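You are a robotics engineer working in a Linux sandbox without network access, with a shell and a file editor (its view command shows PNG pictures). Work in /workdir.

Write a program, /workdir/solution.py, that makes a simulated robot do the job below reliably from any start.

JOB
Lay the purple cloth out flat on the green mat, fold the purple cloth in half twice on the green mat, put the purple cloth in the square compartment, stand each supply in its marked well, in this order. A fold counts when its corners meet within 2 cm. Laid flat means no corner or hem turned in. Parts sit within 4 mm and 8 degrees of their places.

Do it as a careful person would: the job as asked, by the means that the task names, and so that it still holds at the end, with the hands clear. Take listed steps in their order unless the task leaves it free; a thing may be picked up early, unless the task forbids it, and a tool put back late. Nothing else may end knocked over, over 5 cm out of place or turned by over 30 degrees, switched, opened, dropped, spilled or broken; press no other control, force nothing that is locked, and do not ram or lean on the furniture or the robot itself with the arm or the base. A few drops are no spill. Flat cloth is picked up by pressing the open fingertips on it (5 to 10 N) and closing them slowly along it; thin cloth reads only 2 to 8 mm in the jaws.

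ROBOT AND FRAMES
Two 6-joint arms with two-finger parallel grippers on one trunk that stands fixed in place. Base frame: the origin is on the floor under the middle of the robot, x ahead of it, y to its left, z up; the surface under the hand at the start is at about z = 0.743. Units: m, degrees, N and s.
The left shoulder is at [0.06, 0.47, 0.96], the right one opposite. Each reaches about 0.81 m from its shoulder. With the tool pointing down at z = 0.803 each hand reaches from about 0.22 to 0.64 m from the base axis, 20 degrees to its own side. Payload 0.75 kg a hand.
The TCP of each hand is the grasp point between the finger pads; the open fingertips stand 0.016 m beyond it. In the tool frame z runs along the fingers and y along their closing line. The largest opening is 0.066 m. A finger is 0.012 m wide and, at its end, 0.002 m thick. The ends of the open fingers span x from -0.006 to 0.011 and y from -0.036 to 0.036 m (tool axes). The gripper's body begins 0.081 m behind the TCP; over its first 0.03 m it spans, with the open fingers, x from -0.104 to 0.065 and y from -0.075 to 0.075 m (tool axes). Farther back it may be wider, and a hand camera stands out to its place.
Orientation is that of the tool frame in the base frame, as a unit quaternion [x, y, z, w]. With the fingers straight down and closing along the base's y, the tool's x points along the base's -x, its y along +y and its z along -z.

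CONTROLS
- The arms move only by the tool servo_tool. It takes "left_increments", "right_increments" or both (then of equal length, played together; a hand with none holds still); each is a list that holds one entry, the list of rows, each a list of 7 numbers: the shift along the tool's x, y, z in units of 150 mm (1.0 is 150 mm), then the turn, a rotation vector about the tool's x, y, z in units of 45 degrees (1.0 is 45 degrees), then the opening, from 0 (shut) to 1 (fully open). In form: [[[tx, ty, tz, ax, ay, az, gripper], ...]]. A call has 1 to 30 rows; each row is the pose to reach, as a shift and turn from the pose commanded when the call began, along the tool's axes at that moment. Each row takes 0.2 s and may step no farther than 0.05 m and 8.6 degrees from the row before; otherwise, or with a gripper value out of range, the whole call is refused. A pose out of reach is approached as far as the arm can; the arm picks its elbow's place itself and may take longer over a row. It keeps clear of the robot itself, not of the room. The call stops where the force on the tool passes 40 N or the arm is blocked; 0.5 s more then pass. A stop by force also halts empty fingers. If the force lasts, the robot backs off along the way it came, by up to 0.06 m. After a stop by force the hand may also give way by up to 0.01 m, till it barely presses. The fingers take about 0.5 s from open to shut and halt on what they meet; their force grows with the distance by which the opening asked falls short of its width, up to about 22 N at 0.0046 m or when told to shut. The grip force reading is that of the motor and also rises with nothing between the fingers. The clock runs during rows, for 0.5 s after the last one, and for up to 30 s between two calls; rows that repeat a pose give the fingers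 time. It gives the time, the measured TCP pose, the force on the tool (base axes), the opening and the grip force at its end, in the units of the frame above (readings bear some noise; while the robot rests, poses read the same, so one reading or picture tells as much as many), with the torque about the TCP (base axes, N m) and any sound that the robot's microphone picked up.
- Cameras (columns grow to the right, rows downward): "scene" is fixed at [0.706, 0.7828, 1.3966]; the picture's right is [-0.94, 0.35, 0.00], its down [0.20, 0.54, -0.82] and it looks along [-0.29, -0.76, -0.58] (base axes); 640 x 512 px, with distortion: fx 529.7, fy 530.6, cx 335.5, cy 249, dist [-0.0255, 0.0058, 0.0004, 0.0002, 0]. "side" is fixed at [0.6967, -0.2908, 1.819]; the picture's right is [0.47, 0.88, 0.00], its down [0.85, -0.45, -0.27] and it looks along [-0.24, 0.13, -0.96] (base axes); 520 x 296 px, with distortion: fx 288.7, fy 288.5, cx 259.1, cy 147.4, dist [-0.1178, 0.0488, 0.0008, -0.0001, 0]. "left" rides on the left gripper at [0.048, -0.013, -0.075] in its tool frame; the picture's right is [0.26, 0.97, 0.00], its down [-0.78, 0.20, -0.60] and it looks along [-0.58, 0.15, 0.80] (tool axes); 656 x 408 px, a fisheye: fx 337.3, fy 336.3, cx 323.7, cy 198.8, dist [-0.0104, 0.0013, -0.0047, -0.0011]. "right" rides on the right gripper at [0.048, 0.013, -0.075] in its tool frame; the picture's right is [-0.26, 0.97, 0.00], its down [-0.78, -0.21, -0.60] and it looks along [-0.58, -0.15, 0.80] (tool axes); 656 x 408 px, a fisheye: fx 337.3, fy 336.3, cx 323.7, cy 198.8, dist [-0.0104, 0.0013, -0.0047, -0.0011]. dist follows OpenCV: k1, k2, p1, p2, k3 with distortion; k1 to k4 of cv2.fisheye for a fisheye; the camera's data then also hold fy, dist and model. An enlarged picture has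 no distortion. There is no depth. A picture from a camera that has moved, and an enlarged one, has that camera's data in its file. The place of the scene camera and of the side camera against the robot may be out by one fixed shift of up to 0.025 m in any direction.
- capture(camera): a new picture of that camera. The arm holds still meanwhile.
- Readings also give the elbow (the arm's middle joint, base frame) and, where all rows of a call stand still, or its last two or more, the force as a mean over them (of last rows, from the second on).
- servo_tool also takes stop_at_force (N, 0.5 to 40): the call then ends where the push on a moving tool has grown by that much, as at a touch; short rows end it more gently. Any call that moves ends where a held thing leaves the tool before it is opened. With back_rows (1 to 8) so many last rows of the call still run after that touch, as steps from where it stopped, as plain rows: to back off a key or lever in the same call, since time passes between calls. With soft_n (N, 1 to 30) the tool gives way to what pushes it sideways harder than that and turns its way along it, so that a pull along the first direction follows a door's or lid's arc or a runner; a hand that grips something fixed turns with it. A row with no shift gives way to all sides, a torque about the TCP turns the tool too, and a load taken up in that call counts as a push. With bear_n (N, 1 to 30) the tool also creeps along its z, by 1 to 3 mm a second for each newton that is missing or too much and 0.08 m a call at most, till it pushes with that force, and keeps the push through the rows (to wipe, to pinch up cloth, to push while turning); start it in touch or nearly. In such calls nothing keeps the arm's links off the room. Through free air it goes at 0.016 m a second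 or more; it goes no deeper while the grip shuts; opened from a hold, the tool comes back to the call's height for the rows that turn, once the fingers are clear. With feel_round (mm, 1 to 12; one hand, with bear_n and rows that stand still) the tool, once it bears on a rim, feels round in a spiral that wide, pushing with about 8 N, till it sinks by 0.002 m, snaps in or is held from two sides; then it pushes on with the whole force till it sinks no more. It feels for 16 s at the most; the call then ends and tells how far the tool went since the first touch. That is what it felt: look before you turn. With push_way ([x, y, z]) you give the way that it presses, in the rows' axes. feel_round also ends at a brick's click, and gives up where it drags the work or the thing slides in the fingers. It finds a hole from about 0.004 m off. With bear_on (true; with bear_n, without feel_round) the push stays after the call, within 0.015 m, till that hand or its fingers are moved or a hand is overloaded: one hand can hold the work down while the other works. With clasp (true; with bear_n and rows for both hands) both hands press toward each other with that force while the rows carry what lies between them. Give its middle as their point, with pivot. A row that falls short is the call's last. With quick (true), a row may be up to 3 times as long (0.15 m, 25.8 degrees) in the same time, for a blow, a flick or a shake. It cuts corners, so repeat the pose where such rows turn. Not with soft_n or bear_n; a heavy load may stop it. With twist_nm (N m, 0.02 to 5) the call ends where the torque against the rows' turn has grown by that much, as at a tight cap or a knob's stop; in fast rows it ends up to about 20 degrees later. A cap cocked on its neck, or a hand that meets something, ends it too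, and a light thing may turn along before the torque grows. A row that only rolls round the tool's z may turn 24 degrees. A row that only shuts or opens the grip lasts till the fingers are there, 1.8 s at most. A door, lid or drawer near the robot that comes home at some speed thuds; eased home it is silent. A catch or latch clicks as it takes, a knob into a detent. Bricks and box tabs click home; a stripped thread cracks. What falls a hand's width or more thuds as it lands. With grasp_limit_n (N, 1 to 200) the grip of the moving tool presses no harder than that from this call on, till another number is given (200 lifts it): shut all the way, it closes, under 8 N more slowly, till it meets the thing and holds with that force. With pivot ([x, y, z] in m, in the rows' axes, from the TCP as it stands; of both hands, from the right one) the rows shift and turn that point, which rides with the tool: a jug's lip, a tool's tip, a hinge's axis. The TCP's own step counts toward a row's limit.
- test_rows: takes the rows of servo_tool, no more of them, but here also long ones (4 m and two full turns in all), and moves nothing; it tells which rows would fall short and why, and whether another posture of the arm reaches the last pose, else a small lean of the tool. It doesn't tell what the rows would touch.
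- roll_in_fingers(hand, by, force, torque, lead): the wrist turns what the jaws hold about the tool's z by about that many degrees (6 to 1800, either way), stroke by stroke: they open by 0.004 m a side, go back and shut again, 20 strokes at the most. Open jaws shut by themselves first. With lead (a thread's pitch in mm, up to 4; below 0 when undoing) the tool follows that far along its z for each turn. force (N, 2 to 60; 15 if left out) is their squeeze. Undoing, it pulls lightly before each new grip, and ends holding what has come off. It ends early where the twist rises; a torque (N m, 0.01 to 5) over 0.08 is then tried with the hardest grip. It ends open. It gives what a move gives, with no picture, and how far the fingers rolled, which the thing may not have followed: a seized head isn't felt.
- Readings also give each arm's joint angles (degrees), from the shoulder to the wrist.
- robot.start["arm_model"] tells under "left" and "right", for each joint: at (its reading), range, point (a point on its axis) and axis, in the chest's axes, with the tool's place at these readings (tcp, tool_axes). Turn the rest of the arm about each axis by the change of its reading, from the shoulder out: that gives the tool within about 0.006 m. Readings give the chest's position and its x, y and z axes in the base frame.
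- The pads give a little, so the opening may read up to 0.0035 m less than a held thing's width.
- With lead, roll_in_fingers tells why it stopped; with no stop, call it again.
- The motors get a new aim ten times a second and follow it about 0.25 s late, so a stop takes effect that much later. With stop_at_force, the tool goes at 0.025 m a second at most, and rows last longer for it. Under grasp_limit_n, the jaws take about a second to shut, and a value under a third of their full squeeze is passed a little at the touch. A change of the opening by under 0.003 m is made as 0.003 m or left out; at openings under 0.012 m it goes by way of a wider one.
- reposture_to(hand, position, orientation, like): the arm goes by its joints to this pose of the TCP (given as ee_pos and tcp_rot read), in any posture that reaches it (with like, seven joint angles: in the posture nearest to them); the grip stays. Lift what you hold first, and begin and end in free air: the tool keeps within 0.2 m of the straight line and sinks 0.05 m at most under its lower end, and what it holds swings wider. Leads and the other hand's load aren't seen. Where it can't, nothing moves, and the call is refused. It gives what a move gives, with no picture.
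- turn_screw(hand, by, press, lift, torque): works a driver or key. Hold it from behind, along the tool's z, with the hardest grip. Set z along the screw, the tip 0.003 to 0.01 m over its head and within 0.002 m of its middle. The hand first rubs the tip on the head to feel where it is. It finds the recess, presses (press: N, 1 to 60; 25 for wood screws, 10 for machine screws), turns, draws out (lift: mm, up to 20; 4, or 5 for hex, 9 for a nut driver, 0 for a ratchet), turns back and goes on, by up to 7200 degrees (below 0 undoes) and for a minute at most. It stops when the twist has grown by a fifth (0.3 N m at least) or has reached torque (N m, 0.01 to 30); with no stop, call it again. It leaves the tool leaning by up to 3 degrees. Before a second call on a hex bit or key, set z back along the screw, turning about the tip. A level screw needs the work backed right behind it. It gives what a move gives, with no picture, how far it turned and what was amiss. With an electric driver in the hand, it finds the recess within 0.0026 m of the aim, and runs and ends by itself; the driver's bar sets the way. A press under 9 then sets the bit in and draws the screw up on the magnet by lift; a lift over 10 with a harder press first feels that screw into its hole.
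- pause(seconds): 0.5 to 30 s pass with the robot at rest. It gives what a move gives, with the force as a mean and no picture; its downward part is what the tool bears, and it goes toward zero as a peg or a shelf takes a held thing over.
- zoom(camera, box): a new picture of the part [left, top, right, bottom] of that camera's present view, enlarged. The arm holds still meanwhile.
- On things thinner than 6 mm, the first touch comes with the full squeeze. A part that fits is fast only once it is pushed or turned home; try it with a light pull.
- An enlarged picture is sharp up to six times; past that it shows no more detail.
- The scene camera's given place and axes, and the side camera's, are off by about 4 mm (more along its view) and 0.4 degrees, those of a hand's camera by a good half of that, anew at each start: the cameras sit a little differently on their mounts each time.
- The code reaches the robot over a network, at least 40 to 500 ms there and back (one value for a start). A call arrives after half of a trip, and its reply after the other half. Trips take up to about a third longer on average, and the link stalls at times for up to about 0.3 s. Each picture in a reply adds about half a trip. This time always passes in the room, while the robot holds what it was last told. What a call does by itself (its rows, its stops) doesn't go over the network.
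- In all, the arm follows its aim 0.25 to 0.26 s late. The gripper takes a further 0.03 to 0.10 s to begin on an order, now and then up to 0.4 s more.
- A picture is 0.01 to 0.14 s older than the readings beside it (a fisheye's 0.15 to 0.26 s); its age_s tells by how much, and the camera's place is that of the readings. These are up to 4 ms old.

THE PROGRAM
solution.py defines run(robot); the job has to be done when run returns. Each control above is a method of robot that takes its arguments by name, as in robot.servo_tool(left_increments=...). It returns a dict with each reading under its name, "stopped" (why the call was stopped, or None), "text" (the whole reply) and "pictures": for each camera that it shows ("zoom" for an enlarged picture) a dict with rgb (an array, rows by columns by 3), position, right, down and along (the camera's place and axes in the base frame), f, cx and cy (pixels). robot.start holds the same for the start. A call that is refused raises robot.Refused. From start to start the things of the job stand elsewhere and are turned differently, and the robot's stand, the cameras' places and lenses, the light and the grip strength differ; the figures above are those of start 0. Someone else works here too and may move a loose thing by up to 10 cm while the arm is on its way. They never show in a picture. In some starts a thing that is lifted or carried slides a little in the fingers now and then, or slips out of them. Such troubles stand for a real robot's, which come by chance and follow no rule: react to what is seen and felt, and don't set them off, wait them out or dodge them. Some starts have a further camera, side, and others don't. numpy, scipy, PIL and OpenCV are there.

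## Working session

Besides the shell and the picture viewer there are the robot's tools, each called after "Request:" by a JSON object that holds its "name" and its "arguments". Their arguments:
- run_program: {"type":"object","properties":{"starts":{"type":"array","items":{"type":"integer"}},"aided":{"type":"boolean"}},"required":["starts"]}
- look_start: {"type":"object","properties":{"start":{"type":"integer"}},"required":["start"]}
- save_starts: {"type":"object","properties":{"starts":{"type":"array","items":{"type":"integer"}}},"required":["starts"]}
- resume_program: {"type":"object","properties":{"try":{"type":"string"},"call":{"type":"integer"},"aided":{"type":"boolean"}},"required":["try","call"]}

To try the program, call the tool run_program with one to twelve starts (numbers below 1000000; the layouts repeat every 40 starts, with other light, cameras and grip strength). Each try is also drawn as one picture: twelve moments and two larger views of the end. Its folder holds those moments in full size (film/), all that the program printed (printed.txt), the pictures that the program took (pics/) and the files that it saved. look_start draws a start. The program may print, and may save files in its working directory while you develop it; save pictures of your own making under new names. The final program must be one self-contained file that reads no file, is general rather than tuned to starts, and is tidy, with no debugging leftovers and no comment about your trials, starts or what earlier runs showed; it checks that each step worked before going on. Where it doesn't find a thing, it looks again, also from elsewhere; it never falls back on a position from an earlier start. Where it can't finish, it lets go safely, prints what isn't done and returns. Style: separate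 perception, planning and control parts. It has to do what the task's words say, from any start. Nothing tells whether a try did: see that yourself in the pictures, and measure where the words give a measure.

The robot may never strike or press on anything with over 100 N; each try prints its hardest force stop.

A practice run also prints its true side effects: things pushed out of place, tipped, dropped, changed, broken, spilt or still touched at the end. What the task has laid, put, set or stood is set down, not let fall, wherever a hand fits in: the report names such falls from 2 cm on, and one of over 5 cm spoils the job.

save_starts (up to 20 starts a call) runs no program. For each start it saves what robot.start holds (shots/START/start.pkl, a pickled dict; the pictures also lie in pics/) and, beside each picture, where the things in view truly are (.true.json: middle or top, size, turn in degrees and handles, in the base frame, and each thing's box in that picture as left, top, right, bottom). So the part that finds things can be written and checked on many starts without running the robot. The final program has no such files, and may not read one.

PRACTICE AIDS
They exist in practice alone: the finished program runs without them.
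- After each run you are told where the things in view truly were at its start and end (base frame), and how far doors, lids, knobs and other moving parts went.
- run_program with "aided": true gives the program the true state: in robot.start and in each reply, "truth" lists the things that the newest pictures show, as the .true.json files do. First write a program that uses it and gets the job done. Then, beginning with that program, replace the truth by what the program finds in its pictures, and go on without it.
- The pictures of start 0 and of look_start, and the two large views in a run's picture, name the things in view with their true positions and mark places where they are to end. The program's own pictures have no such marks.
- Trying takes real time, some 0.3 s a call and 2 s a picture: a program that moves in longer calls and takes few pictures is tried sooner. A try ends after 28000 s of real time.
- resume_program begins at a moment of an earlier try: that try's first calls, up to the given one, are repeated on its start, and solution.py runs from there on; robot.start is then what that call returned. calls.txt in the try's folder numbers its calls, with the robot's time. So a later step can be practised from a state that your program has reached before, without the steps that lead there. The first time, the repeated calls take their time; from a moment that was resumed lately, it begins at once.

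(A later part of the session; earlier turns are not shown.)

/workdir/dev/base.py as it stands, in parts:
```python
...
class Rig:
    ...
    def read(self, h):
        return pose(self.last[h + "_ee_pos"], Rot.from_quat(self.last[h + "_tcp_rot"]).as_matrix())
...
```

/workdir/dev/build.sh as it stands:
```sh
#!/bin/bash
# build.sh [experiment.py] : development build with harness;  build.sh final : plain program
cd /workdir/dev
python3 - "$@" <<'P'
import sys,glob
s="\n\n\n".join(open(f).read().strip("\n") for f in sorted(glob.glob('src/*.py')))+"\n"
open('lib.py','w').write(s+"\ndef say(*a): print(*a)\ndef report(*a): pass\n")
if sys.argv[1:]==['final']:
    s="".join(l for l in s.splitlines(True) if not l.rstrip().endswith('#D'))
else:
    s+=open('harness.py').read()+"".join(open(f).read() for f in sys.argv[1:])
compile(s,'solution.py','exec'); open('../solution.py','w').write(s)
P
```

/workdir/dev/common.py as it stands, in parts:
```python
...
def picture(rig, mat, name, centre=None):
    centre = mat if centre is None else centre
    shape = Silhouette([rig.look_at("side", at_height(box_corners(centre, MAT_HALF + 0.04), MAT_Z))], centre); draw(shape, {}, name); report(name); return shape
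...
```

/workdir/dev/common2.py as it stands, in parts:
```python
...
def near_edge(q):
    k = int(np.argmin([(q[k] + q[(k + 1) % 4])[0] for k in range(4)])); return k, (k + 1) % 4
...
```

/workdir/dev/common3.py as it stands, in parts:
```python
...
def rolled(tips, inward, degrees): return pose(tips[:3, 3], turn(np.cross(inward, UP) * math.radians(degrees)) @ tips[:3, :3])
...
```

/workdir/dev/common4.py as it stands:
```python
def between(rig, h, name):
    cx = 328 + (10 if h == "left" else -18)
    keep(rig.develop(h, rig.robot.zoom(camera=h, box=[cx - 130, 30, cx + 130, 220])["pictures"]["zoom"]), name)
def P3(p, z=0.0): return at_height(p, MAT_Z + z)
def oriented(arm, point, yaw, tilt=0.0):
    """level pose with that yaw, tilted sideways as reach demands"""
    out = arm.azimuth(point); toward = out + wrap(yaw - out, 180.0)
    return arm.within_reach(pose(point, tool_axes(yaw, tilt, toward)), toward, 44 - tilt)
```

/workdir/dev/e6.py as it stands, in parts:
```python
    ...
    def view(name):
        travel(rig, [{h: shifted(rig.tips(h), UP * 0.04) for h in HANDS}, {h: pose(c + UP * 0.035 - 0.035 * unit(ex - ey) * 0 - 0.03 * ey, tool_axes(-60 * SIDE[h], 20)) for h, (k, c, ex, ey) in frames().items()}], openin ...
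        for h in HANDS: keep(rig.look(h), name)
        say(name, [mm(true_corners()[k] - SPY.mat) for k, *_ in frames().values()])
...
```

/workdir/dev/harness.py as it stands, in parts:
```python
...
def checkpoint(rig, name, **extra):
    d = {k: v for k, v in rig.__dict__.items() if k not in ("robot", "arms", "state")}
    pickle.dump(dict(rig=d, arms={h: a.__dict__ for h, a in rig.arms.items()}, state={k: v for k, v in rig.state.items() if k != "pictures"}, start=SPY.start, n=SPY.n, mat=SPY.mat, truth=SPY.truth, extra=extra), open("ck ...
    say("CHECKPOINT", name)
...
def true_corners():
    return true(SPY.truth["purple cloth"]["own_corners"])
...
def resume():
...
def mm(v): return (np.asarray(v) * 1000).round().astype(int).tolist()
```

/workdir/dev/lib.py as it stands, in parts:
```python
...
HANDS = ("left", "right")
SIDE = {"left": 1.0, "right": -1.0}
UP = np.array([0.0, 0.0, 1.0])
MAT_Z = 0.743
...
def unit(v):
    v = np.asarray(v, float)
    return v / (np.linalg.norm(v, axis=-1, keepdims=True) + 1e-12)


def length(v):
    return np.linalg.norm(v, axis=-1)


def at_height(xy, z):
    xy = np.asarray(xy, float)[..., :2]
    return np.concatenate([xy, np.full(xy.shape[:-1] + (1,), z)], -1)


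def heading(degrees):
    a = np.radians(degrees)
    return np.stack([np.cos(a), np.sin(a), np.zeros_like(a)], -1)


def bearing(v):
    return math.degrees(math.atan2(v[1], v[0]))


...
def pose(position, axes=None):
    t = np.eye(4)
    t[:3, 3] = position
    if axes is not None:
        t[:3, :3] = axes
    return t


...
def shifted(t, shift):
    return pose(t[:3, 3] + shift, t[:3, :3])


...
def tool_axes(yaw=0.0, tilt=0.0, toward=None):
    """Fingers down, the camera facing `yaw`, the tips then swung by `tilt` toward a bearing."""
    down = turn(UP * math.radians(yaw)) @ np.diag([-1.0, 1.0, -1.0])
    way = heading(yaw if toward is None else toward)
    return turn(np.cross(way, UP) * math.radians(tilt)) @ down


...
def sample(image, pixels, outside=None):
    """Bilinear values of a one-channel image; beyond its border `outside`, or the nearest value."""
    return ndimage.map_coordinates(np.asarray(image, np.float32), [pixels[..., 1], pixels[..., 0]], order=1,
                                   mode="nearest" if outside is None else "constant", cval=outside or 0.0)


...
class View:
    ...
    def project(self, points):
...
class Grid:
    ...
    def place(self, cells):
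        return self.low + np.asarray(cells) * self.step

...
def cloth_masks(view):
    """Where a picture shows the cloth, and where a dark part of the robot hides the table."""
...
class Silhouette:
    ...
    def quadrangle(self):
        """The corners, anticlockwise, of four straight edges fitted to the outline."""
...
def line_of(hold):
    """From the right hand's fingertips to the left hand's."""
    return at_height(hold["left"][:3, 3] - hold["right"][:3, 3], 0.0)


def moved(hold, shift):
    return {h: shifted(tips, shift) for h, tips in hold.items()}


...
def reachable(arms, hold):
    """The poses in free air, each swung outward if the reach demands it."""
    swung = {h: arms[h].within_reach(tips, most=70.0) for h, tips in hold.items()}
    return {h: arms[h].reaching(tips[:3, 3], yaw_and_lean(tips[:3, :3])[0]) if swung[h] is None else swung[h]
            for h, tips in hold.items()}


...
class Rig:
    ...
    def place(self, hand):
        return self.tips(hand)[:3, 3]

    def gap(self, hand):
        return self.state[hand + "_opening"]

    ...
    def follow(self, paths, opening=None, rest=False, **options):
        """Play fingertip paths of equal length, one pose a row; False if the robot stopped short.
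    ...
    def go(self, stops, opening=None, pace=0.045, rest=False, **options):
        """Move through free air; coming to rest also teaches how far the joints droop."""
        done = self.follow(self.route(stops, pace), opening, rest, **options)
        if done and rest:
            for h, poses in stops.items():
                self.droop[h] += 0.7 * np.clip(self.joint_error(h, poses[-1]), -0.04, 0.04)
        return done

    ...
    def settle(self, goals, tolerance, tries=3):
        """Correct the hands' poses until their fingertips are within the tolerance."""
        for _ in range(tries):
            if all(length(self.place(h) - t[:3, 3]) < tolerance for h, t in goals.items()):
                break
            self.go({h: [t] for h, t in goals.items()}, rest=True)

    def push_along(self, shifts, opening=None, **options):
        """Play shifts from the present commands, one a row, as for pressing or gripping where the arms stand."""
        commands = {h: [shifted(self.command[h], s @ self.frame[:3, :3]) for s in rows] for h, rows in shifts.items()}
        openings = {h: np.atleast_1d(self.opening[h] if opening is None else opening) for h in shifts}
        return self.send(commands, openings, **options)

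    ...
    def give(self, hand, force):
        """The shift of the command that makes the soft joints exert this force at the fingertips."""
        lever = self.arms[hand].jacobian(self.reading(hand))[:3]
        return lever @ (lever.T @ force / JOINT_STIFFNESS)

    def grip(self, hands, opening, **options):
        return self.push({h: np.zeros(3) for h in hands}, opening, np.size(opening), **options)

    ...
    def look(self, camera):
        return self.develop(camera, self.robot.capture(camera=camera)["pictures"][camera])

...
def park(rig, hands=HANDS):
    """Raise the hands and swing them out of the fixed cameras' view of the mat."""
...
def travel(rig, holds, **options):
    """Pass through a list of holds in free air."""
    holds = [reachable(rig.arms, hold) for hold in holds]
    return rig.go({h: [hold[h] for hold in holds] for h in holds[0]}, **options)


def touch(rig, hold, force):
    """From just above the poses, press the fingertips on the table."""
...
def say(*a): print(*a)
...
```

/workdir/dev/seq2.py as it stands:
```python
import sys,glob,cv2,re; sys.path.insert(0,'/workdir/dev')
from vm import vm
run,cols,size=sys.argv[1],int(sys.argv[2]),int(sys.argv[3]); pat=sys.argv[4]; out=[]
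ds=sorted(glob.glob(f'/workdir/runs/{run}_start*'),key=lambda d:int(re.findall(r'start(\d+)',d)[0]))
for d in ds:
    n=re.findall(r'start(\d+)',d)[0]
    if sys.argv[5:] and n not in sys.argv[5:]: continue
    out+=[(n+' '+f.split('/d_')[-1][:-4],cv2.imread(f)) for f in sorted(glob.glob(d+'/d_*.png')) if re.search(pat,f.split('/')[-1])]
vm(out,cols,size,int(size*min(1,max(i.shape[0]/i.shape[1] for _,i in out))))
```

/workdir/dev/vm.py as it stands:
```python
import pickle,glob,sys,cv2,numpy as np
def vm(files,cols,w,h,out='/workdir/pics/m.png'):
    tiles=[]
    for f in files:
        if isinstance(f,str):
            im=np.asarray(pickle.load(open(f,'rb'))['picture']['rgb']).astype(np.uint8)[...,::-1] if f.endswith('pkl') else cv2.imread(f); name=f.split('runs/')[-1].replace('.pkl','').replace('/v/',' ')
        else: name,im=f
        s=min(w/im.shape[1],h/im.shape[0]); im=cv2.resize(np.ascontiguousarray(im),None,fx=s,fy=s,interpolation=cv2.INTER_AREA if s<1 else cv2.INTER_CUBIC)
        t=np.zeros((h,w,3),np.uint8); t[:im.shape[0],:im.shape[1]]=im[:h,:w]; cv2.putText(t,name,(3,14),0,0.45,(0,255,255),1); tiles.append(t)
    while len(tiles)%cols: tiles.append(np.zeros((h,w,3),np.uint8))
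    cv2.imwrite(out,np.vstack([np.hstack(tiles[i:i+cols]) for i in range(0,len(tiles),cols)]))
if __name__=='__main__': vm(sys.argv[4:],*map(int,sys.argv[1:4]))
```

View /workdir/pics/m.png

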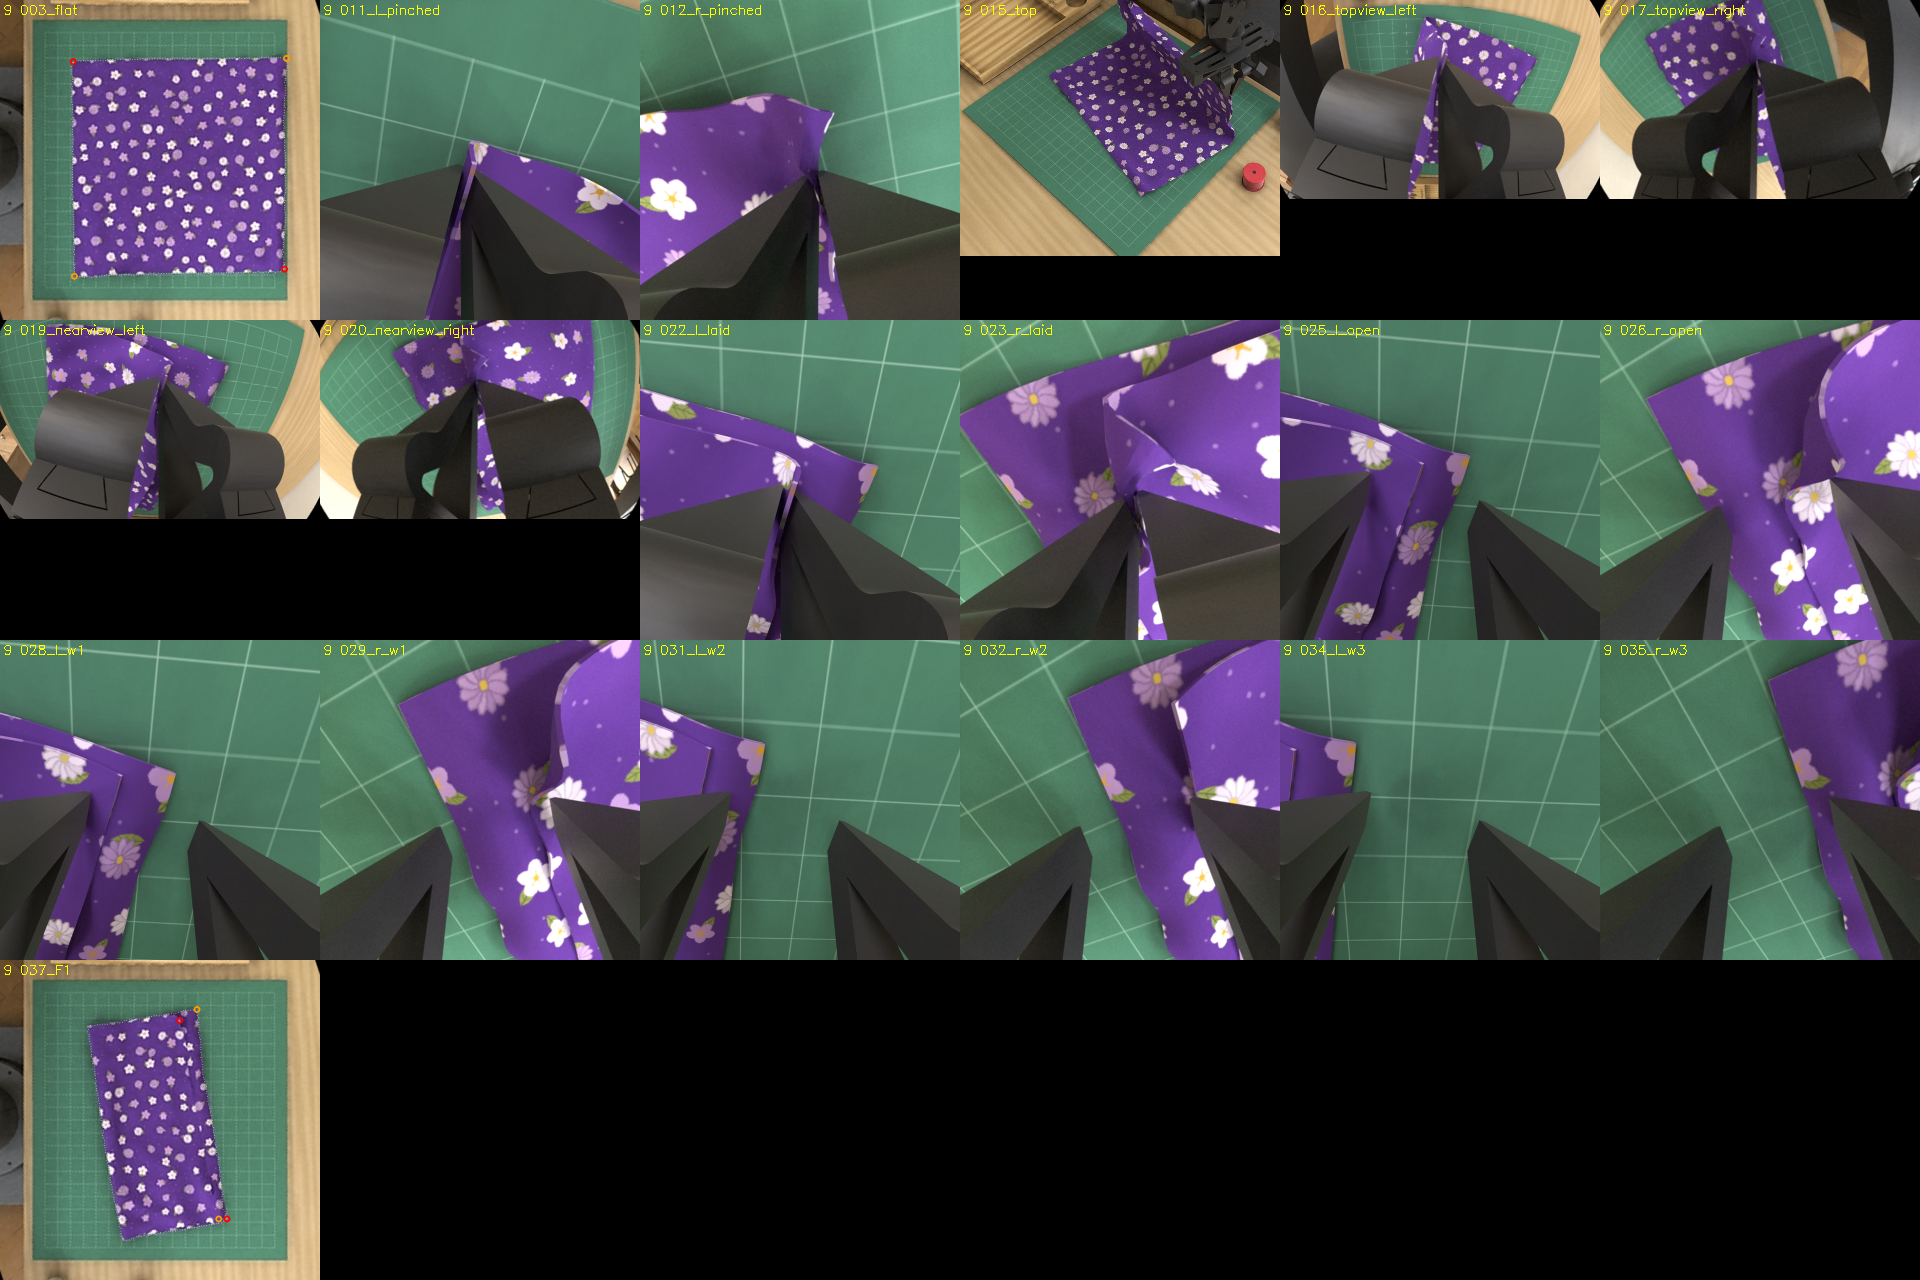

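```bash
cd /workdir/dev; cat >> common4.py <<'E'
def edge_offset(view, point, way, z=0.001):
    """where along `way` from the point the cloth begins"""
    cloth, hidden = cloth_masks(view); side = np.cross(way, UP); s = np.arange(-0.03, 0.04, 0.0005); out = []
    for l in (-0.006, -0.003, 0, 0.003, 0.006):
        v = sample(cloth, view.project(P3(point + l * side + s[:, None] * way, z)), 0.0) > 0.5
        if v.any() and not v[0]: out.append(s[v.argmax()])
    return np.median(out) if out else None
def nip(rig, hems, ways, yaws, bites, rolls, name, force=8.0, margin=0.008, film=True, layers=1, tilts=None):
    """hems: points on the hem; gives the hold after closing"""
    opening = max(bites.values()) + margin
    def poses(): return {h: rolled(oriented(rig.arms[h], hems[h] + ways[h] * (bites[h] - opening / 2), yaws[h], (tilts or {}).get(h, 0)), ways[h], rolls[h]) for h in hems}
    travel(rig, [moved(poses(), UP * 0.07), moved(poses(), UP * 0.03)], opening=opening, rest=True)
    for h in hems:
        o = edge_offset(rig.look(h), hems[h], ways[h]); say("edge", h, o)
        if o is not None: hems[h] = hems[h] + o * ways[h]
    hold = poses(); hover = moved(hold, UP * 0.012); travel(rig, [hover], rest=True); rig.settle(hover, 0.0015, 1); touch(rig, hold, force)
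    if film:
        for h in hems: between(rig, h, name + h[0] + "_press")
    widths = np.linspace(opening, 0.008, 6)[1:]
    rig.push_along({h: [ways[h] * (opening - w) / 2 + UP * 0.0005 * (k % 2) for k, w in enumerate(widths)] for h in hems}, widths)
    if film > 1:
        for h in hems: between(rig, h, name + h[0] + "_half")
    rig.push_along({h: [ways[h] * 0.003 + rig.give(h, UP * force * ease) + UP * z for ease, z in ((0.4, 0), (0.6, 0), (0.7, 0), (1, 0), (1, 0.004), (1, 0.012), (1, 0.026))] for h in hems}, [0.008, 0.0])
    if film:
        for h in hems: between(rig, h, name + h[0] + "_up")
    say("RES nip", name, [rig.gap(h) for h in hems], [mm(true_corners()[length(true_corners() - rig.place(h)).argsort()[:layers]] - rig.place(h)) for h in hems])
    return {h: shifted(t, ways[h] * opening / 2) for h, t in hold.items()}
E
cat > e12.py <<'E'
def experiment(robot):
    rig, mat = resume(); shape = picture(rig, mat, "flat"); q = shape.quadrangle(); q = np.roll(q, -near_edge(q)[0], 0)
    ends = {"left": (q[0], q[3]), "right": (q[1], q[2])}
    for s, bl, br, roll in ((0.014, 13, 17, 2), (0.075, 10, 13, 2), (0.135, 20, 10, 2), (0.195, 17, 20, 6)):
        d = {h: at_height(unit(b - a), 0) for h, (a, b) in ends.items()}; ways = {h: np.cross(d[h], UP) * SIDE[h] for h in HANDS}
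        hems = {h: P3(ends[h][0]) + s * d[h] for h in HANDS}; bites = {"left": bl / 1000, "right": br / 1000}
        hold = nip(rig, hems, ways, {h: bearing(d[h]) for h in HANDS}, bites, {h: roll for h in HANDS}, "%d_%d" % (bl, br))
        travel(rig, [moved(hold, UP * 0.06)]); say("RES lifted", [rig.gap(h) for h in HANDS])
        back = {h: shifted(t, UP * 0.005 - ways[h] * 0.003) for h, t in hold.items()}
        travel(rig, [back]); travel(rig, [{h: shifted(t, -ways[h] * 0.015) for h, t in back.items()}] * 2, opening=0.028)
        for h in HANDS: between(rig, h, h[0] + "_free")
    park(rig); picture(rig, mat, "end")
E
./build.sh common.py common2.py common3.py common4.py e12.py
```

```text
(no output)
```

Request:
{"name": "resume_program", "arguments": {"try": "015_start9", "call": 89, "aided": true}}

```text
start 9: the program ran to its end; ended at 234 s after 81 calls; force stops 0; side effects: none; picture: runs/018_start9/film.png
truly, at the start (base frame, m): purple cloth middle [0.543, 0.315, 0.764], its own corners [[0.48, 0.409, 0.741], [0.48, 0.29, 0.741], [0.474, 0.235, 0.743], [0.617, 0.385, 0.747]], 20% lying open; green mat top [0.425, -0.04, 0.743], turned -90.0 degrees; square compartment top [0.452, -0.395, 0.745], turned -90.0 degrees; small foam ball middle [0.387, 0.381, 0.762], turned -85.0 degrees; small glue pot middle [0.262, 0.223, 0.761], turned 122.0 degrees; blue pin tube middle [0.279, 0.403, 0.764], turned -134.0 degrees; red ribbon roll middle [0.391, 0.236, 0.755], turned 4.0 degrees; gold thread bobbin middle [0.299, 0.287, 0.76], turned -27.0 degrees
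truly, at the end (base frame, m): purple cloth middle [0.444, -0.019, 0.745], its own corners [[0.606, -0.191, 0.745], [0.282, -0.181, 0.752], [0.282, 0.152, 0.745], [0.608, 0.139, 0.745]], 98% lying open; green mat top [0.425, -0.04, 0.743], turned -90.0 degrees; square compartment top [0.452, -0.395, 0.745], turned -90.0 degrees; small foam ball middle [0.387, 0.381, 0.762], turned -85.0 degrees; small glue pot middle [0.262, 0.223, 0.761], turned 122.0 degrees; blue pin tube middle [0.279, 0.403, 0.764], turned -134.0 degrees; red ribbon roll middle [0.391, 0.236, 0.755], turned 4.0 degrees; gold thread bobbin middle [0.299, 0.287, 0.76], turned -27.0 degrees; wooden kit case middle [0.41, -0.395, 0.752], turned -90.0 degrees
```

```bash
cd /workdir/dev; cat ../runs/018_start9/log.txt | grep -v touch | cut -c1-170; python3 seq2.py 018 6 300 "[lr]_"
```

```text
[#0 160s r0] RESUME /workdir/runs/017_start9/log.pkl
[#2 162s r3] CHECKPOINT resumed
[#3 162s r4] flat open 0.99 corners(mm, mat) [[198, -159, 2], [-136, -154, 1], [-134, 182, 2], [195, 171, 1]]
[#5 165s r10] edge left -0.0004999999999999727
[#6 165s r12] edge right 0.001500000000000029
[#10 170s r20]   force {'l': [0.0, 1.9, 0.7], 'r': [-0.7, -0.7, 0.5]} [array([ 1.2, -0.2,  9.7]), array([1.4, 0.4, 8. ])] level [-2.0, 2.3]
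[#14 174s r35] REPLY servo_tool ['stopped in row 1 (right hand): the held thing left the tool; the commanded pose is now the measured one']
[#16 174s r40] RES nip 13_17 [0.009, 0.008] [[[-14, 3, 0]], [[-11, -3, 2]]]
[#17 175s r45] RES lifted [0.0, 0.0013]
[#23 180s r63] edge left 0.005000000000000032
[#24 180s r65] edge right -0.0004999999999999727
[#29 186s r76]   force {'l': [0.0, -0.3, 0.6], 'r': [0.8, 0.7, 0.4]} [array([-1.8,  2.3, 10.3]), array([ 1.2, -0.1, 11.1])] level [-2.1, 2.1]
[#32 188s r90] REPLY servo_tool ['stopped in row 5 (right hand): the held thing left the tool; the commanded pose is now the measured one']
[#35 191s r101] RES nip 10_13 [0.0, 0.0] [[[-75, 9, -15]], [[-80, 0, -10]]]
[#36 192s r103] RES lifted [0.0, 0.0]
[#42 197s r119] edge left 0.004000000000000031
[#43 197s r121] edge right -0.002999999999999975
[#47 202s r133]   force {'l': [0.4, 0.4, 0.4], 'r': [0.3, 0.8, 0.3]} [array([ 0.3, -1.2,  8.5]), array([1.1, 0.3, 9.8])] level [-2.3, 2.4]
[#53 207s r161] RES nip 20_10 [0.0019, 0.0] [[[-130, 19, -4]], [[-134, 7, -2]]]
[#54 208s r165] RES lifted [0.0019, 0.0]
[#60 213s r186] edge left 0.0030000000000000304
[#61 213s r188] edge right -0.003999999999999976
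[#66 219s r196]   force {'l': [0.7, -0.6, 1.2], 'r': [0.6, -1.1, 1.5]} [array([ 5. , -2.8, 13.7]), array([ 2.3,  1. , 13.4])] level [-6.2, 6.2]
[#72 224s r219] RES nip 17_20 [0.0, 0.0] [[[129, 4, -2]], [[128, -15, -3]]]
[#73 225s r221] RES lifted [0.0, 0.0]
[#81 234s r243] end open 0.98 corners(mm, mat) [[181, -151, 2], [-143, -141, 9], [-143, 192, 2], [183, 179, 2]]
[#81 234s r243] END
```

View /workdir/pics/m.png

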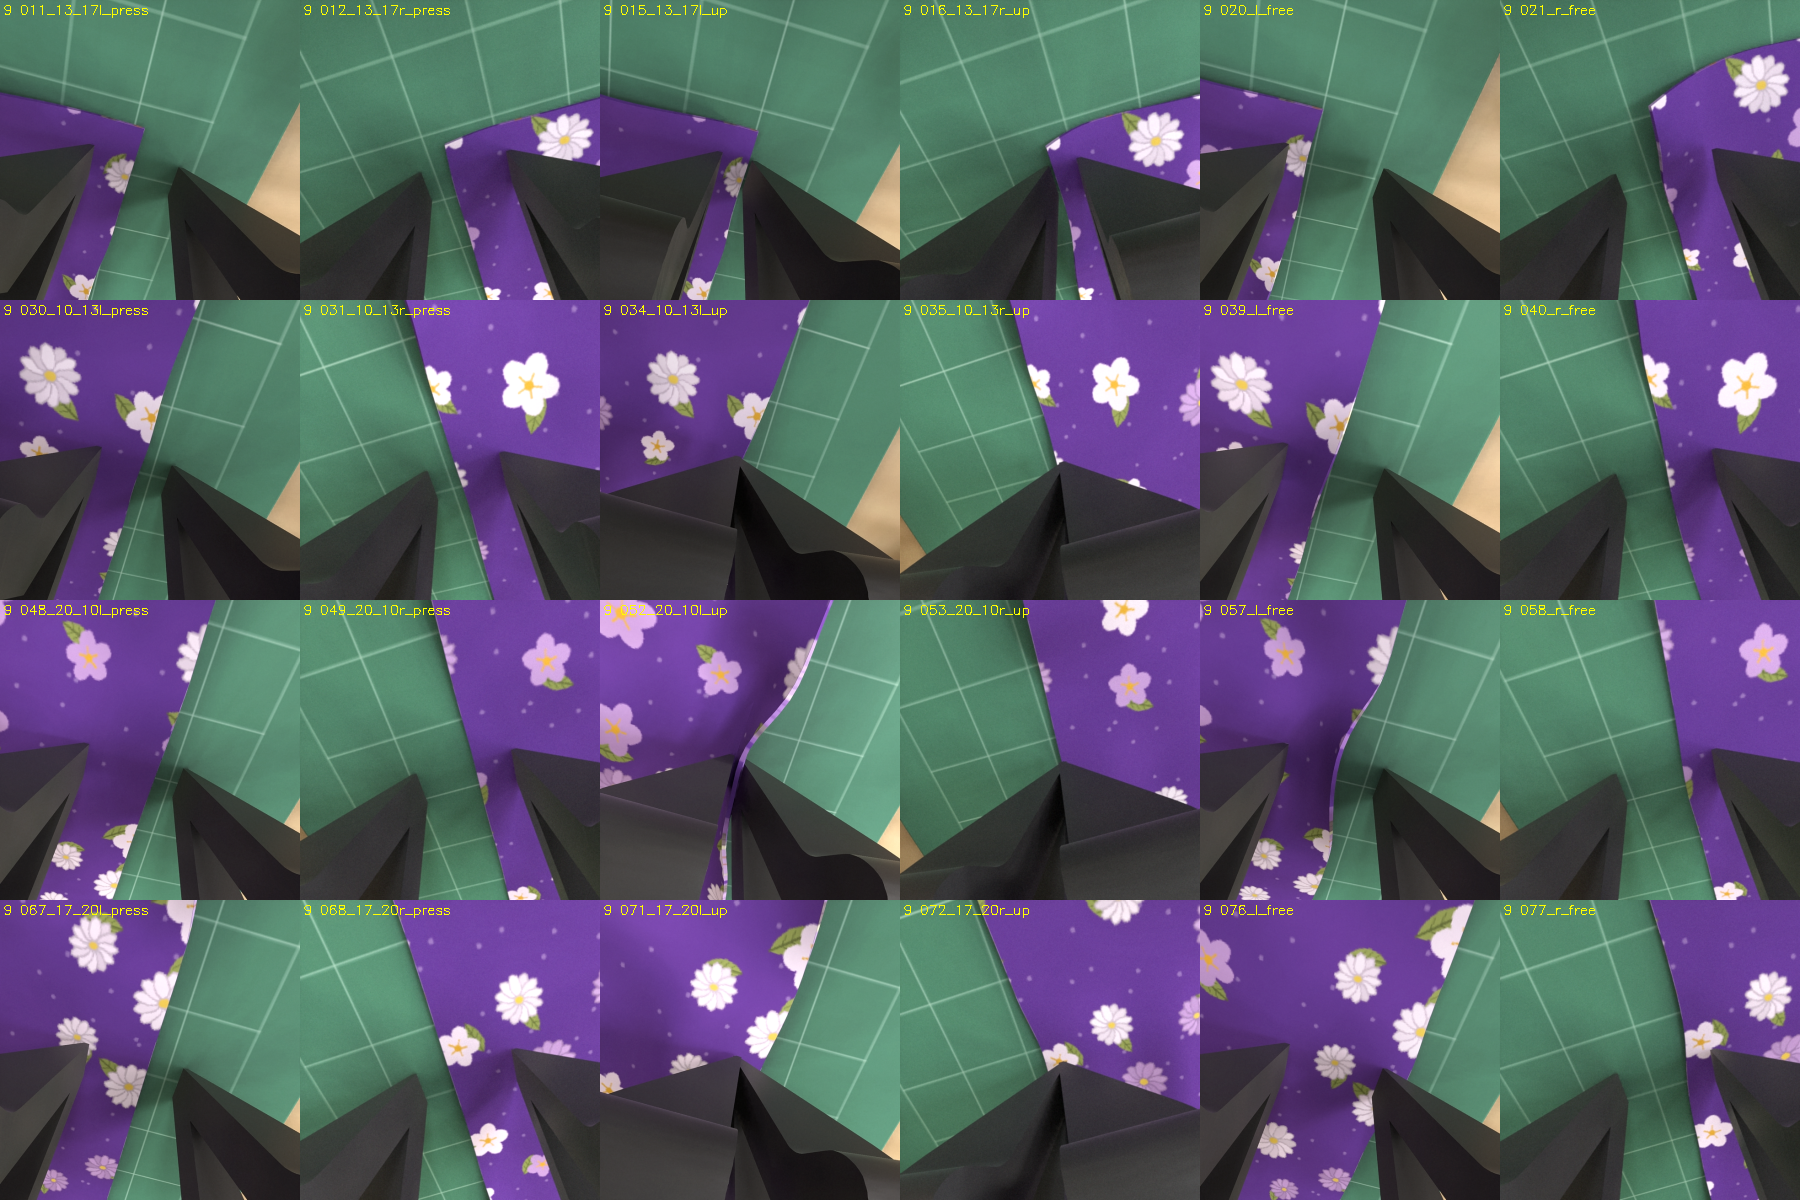

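```bash
cd /workdir/dev; python3 - <<'E'
s=open('common4.py').read()
a=s.index("    rig.push_along({h: [ways[h] * 0.003"); b=s.index("    if film:\n        for h in hems: between(rig, h, name + h[0] + \"_up\")")
s=s[:a]+'''    if not rig.push_along({h: [ways[h] * 0.003 + rig.give(h, UP * force * ease) for ease in (0.4, 0.6, 0.7, 1)] for h in hems}, [0.008, 0.0]): rig.grip(list(hems), [0.0, 0.0])
    rig.go({h: [shifted(t, ways[h] * opening / 2 + UP * 0.035)] for h, t in hold.items()}, opening=0.0, pace=0.012)
'''+s[b:]
s=s.replace('''    if film:
        for h in hems: between(rig, h, name + h[0] + "_press")''','''    if film > 1:
        for h in hems: between(rig, h, name + h[0] + "_press")''')
s+='''
def fold_over1(rig, mat, shape, inset=0.016, bite=0.019, roll=1.0):
    q = shape.quadrangle(); q = np.roll(q, -near_edge(q)[0], 0)
    e = at_height(unit(q[1] - q[0]), 0); d = np.cross(UP, e)
    cs = true_corners(); ks = [int(length(cs[:, :2] - c).argmin()) for c in q]
    def state(tag, film=False):
        cs = true_corners()[ks]; B = np.array([d, e, UP]); say("RES", tag, "L", mm(B @ (cs[0] - cs[3])), "R", mm(B @ (cs[1] - cs[2])), "lying", mm(cs[[3, 2]] - mat), [rig.gap(h) for h in HANDS])
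        if film:
            for h in HANDS: between(rig, h, h[0] + "_" + tag)
    hold = nip(rig, {h: P3(c) + SIDE[h] * inset * e for h, c in zip(HANDS, q)}, {h: d for h in HANDS}, {h: bearing(e * SIDE[h]) for h in HANDS}, {h: bite for h in HANDS}, {h: roll for h in HANDS}, "F1")
    w = length(line_of(hold)); d = heading(-15); e = np.cross(d, UP)
    def posed(mid): return {h: pose(mid - SIDE[h] * e * w / 2, tool_axes(bearing(e * SIDE[h]))) for h in HANDS}
    hem = np.array([max(0.49, mat[0] + 0.012), mat[1] + 0.01, MAT_Z])
    travel(rig, [moved(hold, UP * 0.06 + d * 0.01), posed(hem - d * 0.215 + UP * 0.16), posed(hem - d * 0.16 + UP * 0.13)], pace=0.025); state("top")
    def goal():
        cs = true_corners()[ks]; e = unit(at_height(cs[2] - cs[3], 0)); d = np.cross(UP, e)
        return {h: pose(P3(cs[k]) + SIDE[h] * inset * e - d * 0.012, tool_axes(bearing(e * SIDE[h]))) for h, k in zip(HANDS, (3, 2))}, d, e
    g, d, e = goal(); travel(rig, [moved(g, UP * 0.04 - d * 0.03)], pace=0.025); state("near")
    g, d, e = goal(); travel(rig, [moved(g, UP * 0.018 - d * 0.006), moved(g, UP * 0.007)], pace=0.02, rest=True); state("laid")
    rig.follow({h: [reachable(rig.arms, moved(g, UP * 0.007 + d * s))[h] for s in (0.004, 0.008, 0.012, 0.02, 0.03)] for h in HANDS}, [0.008, 0.016, 0.024]); state("wiped", True)
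    park(rig); state("free"); checkpoint(rig, "F1"); return picture(rig, mat, "F1")
'''
open('common4.py','w').write(s)
E
cat > e13.py <<'E'
def experiment(robot):
    rig, mat = resume(); shape = fold_over1(rig, mat, picture(rig, mat, "flat")); q = shape.quadrangle(); q = np.roll(q, -near_edge(q)[0], 0)
    ends = {"left": (q[3], q[0]), "right": (q[2], q[1])}
    for s, bl, br, roll in ((0.016, 19, 19, 2), (0.075, 22, 17, 2), (0.145, 19, 22, 4)):
        d = {h: at_height(unit(b - a), 0) for h, (a, b) in ends.items()}; ways = {h: -np.cross(d[h], UP) * SIDE[h] for h in HANDS}
        hems = {h: P3(ends[h][0]) + s * d[h] for h in HANDS}; bites = {"left": bl / 1000, "right": br / 1000}
        hold = nip(rig, hems, ways, {h: bearing(-d[h]) for h in HANDS}, bites, {h: roll for h in HANDS}, "%d_%d" % (bl, br), layers=2, film=2)
        back = {h: shifted(t, UP * 0.007 - ways[h] * 0.003) for h, t in hold.items()}
        travel(rig, [back]); travel(rig, [{h: shifted(t, -ways[h] * 0.025) for h, t in back.items()}] * 2, opening=0.028)
    park(rig); picture(rig, mat, "end")
E
./build.sh common.py common2.py common3.py common4.py e13.py
```

```text
(no output)
```

Request:
{"name": "resume_program", "arguments": {"try": "015_start9", "call": 89, "aided": true}}

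```text
start 9: the program ran to its end; ended at 249 s after 87 calls; force stops 0; side effects: none; picture: runs/019_start9/film.png
truly, at the start (base frame, m): purple cloth middle [0.543, 0.315, 0.764], its own corners [[0.48, 0.409, 0.741], [0.48, 0.29, 0.741], [0.474, 0.235, 0.743], [0.617, 0.385, 0.747]], 20% lying open; green mat top [0.425, -0.04, 0.743], turned -90.0 degrees; square compartment top [0.452, -0.395, 0.745], turned -90.0 degrees; small foam ball middle [0.387, 0.381, 0.762], turned -85.0 degrees; small glue pot middle [0.262, 0.223, 0.761], turned 122.0 degrees; blue pin tube middle [0.279, 0.403, 0.764], turned -134.0 degrees; red ribbon roll middle [0.391, 0.236, 0.755], turned 4.0 degrees; gold thread bobbin middle [0.299, 0.287, 0.76], turned -27.0 degrees
truly, at the end (base frame, m): purple cloth middle [0.428, 0.004, 0.746], its own corners [[0.471, -0.18, 0.744], [0.465, -0.176, 0.752], [0.542, 0.146, 0.752], [0.545, 0.145, 0.745]], 51% lying open; green mat top [0.425, -0.04, 0.743], turned -90.0 degrees; square compartment top [0.452, -0.395, 0.745], turned -90.0 degrees; small foam ball middle [0.387, 0.381, 0.762], turned -85.0 degrees; small glue pot middle [0.262, 0.223, 0.761], turned 122.0 degrees; blue pin tube middle [0.279, 0.403, 0.764], turned -134.0 degrees; red ribbon roll middle [0.391, 0.236, 0.755], turned 4.0 degrees; gold thread bobbin middle [0.299, 0.287, 0.76], turned -27.0 degrees; wooden kit case middle [0.41, -0.395, 0.752], turned -90.0 degrees
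```

```bash
cd /workdir/dev; cat ../runs/019_start9/log.txt | grep -v -E "touch|edge" | cut -c1-170; python3 seq2.py 019 6 300 "[lr]_|F1|end"
```

```text
[#0 160s r0] RESUME /workdir/runs/018_start9/log.pkl
[#2 162s r2] CHECKPOINT resumed
[#3 162s r3] flat open 0.99 corners(mm, mat) [[198, -159, 2], [-136, -154, 1], [-134, 182, 2], [195, 171, 1]]
[#9 170s r16]   force {'l': [0.2, 0.4, 0.9], 'r': [0.7, -0.9, 0.7]} [array([ 0.2, -2.1,  6.8]), array([0.4, 0.9, 9.1])] level [1.1, -1.3]
[#11 172s r24] REPLY servo_tool ['stopped in row 1 (right hand): the held thing left the tool; the commanded pose is now the measured one']
[#15 175s r37] RES nip F1 [0.0019, 0.0016] [[[0, 15, 12]], [[0, -6, 9]]]
[#16 178s r49] RES top L [-173, 1, 149] R [-189, 1, 142] lying [[113, 170, 1], [47, -150, 2]] [0.0019, 0.0016]
[#17 180s r60] RES near L [-38, 3, 61] R [-40, -12, 53] lying [[113, 170, 1], [48, -151, 2]] [0.0019, 0.0016]
[#18 182s r67] RES laid L [-8, 4, 25] R [-16, -13, 21] lying [[113, 170, 1], [55, -153, 1]] [0.0019, 0.0016]
[#19 184s r73] RES wiped L [1, 3, 14] R [-9, -3, 3] lying [[113, 170, 1], [55, -153, 1]] [0.024, 0.024]
[#24 191s r85] RES free L [0, 2, 11] R [-9, -3, 3] lying [[113, 171, 1], [55, -153, 1]] [0.024, 0.024]
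[#24 191s r85] CHECKPOINT F1
[#25 191s r86] F1 open 0.5 corners(mm, mat) [[55, -153, 1], [47, -148, 4], [113, 169, 12], [113, 171, 1]]
[#33 200s r110]   force {'l': [-0.7, 0.5, 1.2], 'r': [-2.1, -0.3, 1.2]} [array([ 7. , -4.4, 10.4]), array([-0.2,  1.3,  8.9])] level [-2.3, 2.1]
[#42 206s r147] RES nip 19_19 [0.0022, 0.0019] [[[23, -2, 3], [19, -12, 13]], [[9, -2, 14], [16, -23, -27]]]
[#52 218s r183]   force {'l': [-0.3, 0.9, 0.8], 'r': [0.3, 0.9, 0.9]} [array([ 3.1, -3. , 14.5]), array([-1.6, -1.9,  9.8])] level [-2.1, 2.2]
[#55 220s r198] REPLY servo_tool ['stopped in row 5 (right hand): the held thing left the tool; the commanded pose is now the measured one']
[#61 224s r221] RES nip 22_17 [0.0026, 0.0016] [[[76, -12, 6], [76, 2, -25]], [[69, -22, 5], [71, -40, -39]]]
[#71 235s r254]   force {'l': [-1.5, -0.6, 0.8], 'r': [0.2, 1.1, 1.1]} [array([ 2.6, -1.9, 12. ]), array([-1.7, -1.7,  8.1])] level [-4.4, 4.5]
[#77 238s r286] REPLY servo_tool ['stopped in row 1 (right hand): the held thing left the tool; the commanded pose is now the measured one']
[#81 241s r304] RES nip 19_22 [0.0026, 0.0019] [[[147, -15, -19], [150, -16, -26]], [[129, -48, -23], [136, -52, -31]]]
[#87 248s r324] end open 0.51 corners(mm, mat) [[46, -140, 1], [40, -136, 9], [117, 186, 9], [120, 185, 2]]
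[#87 248s r324] END
```

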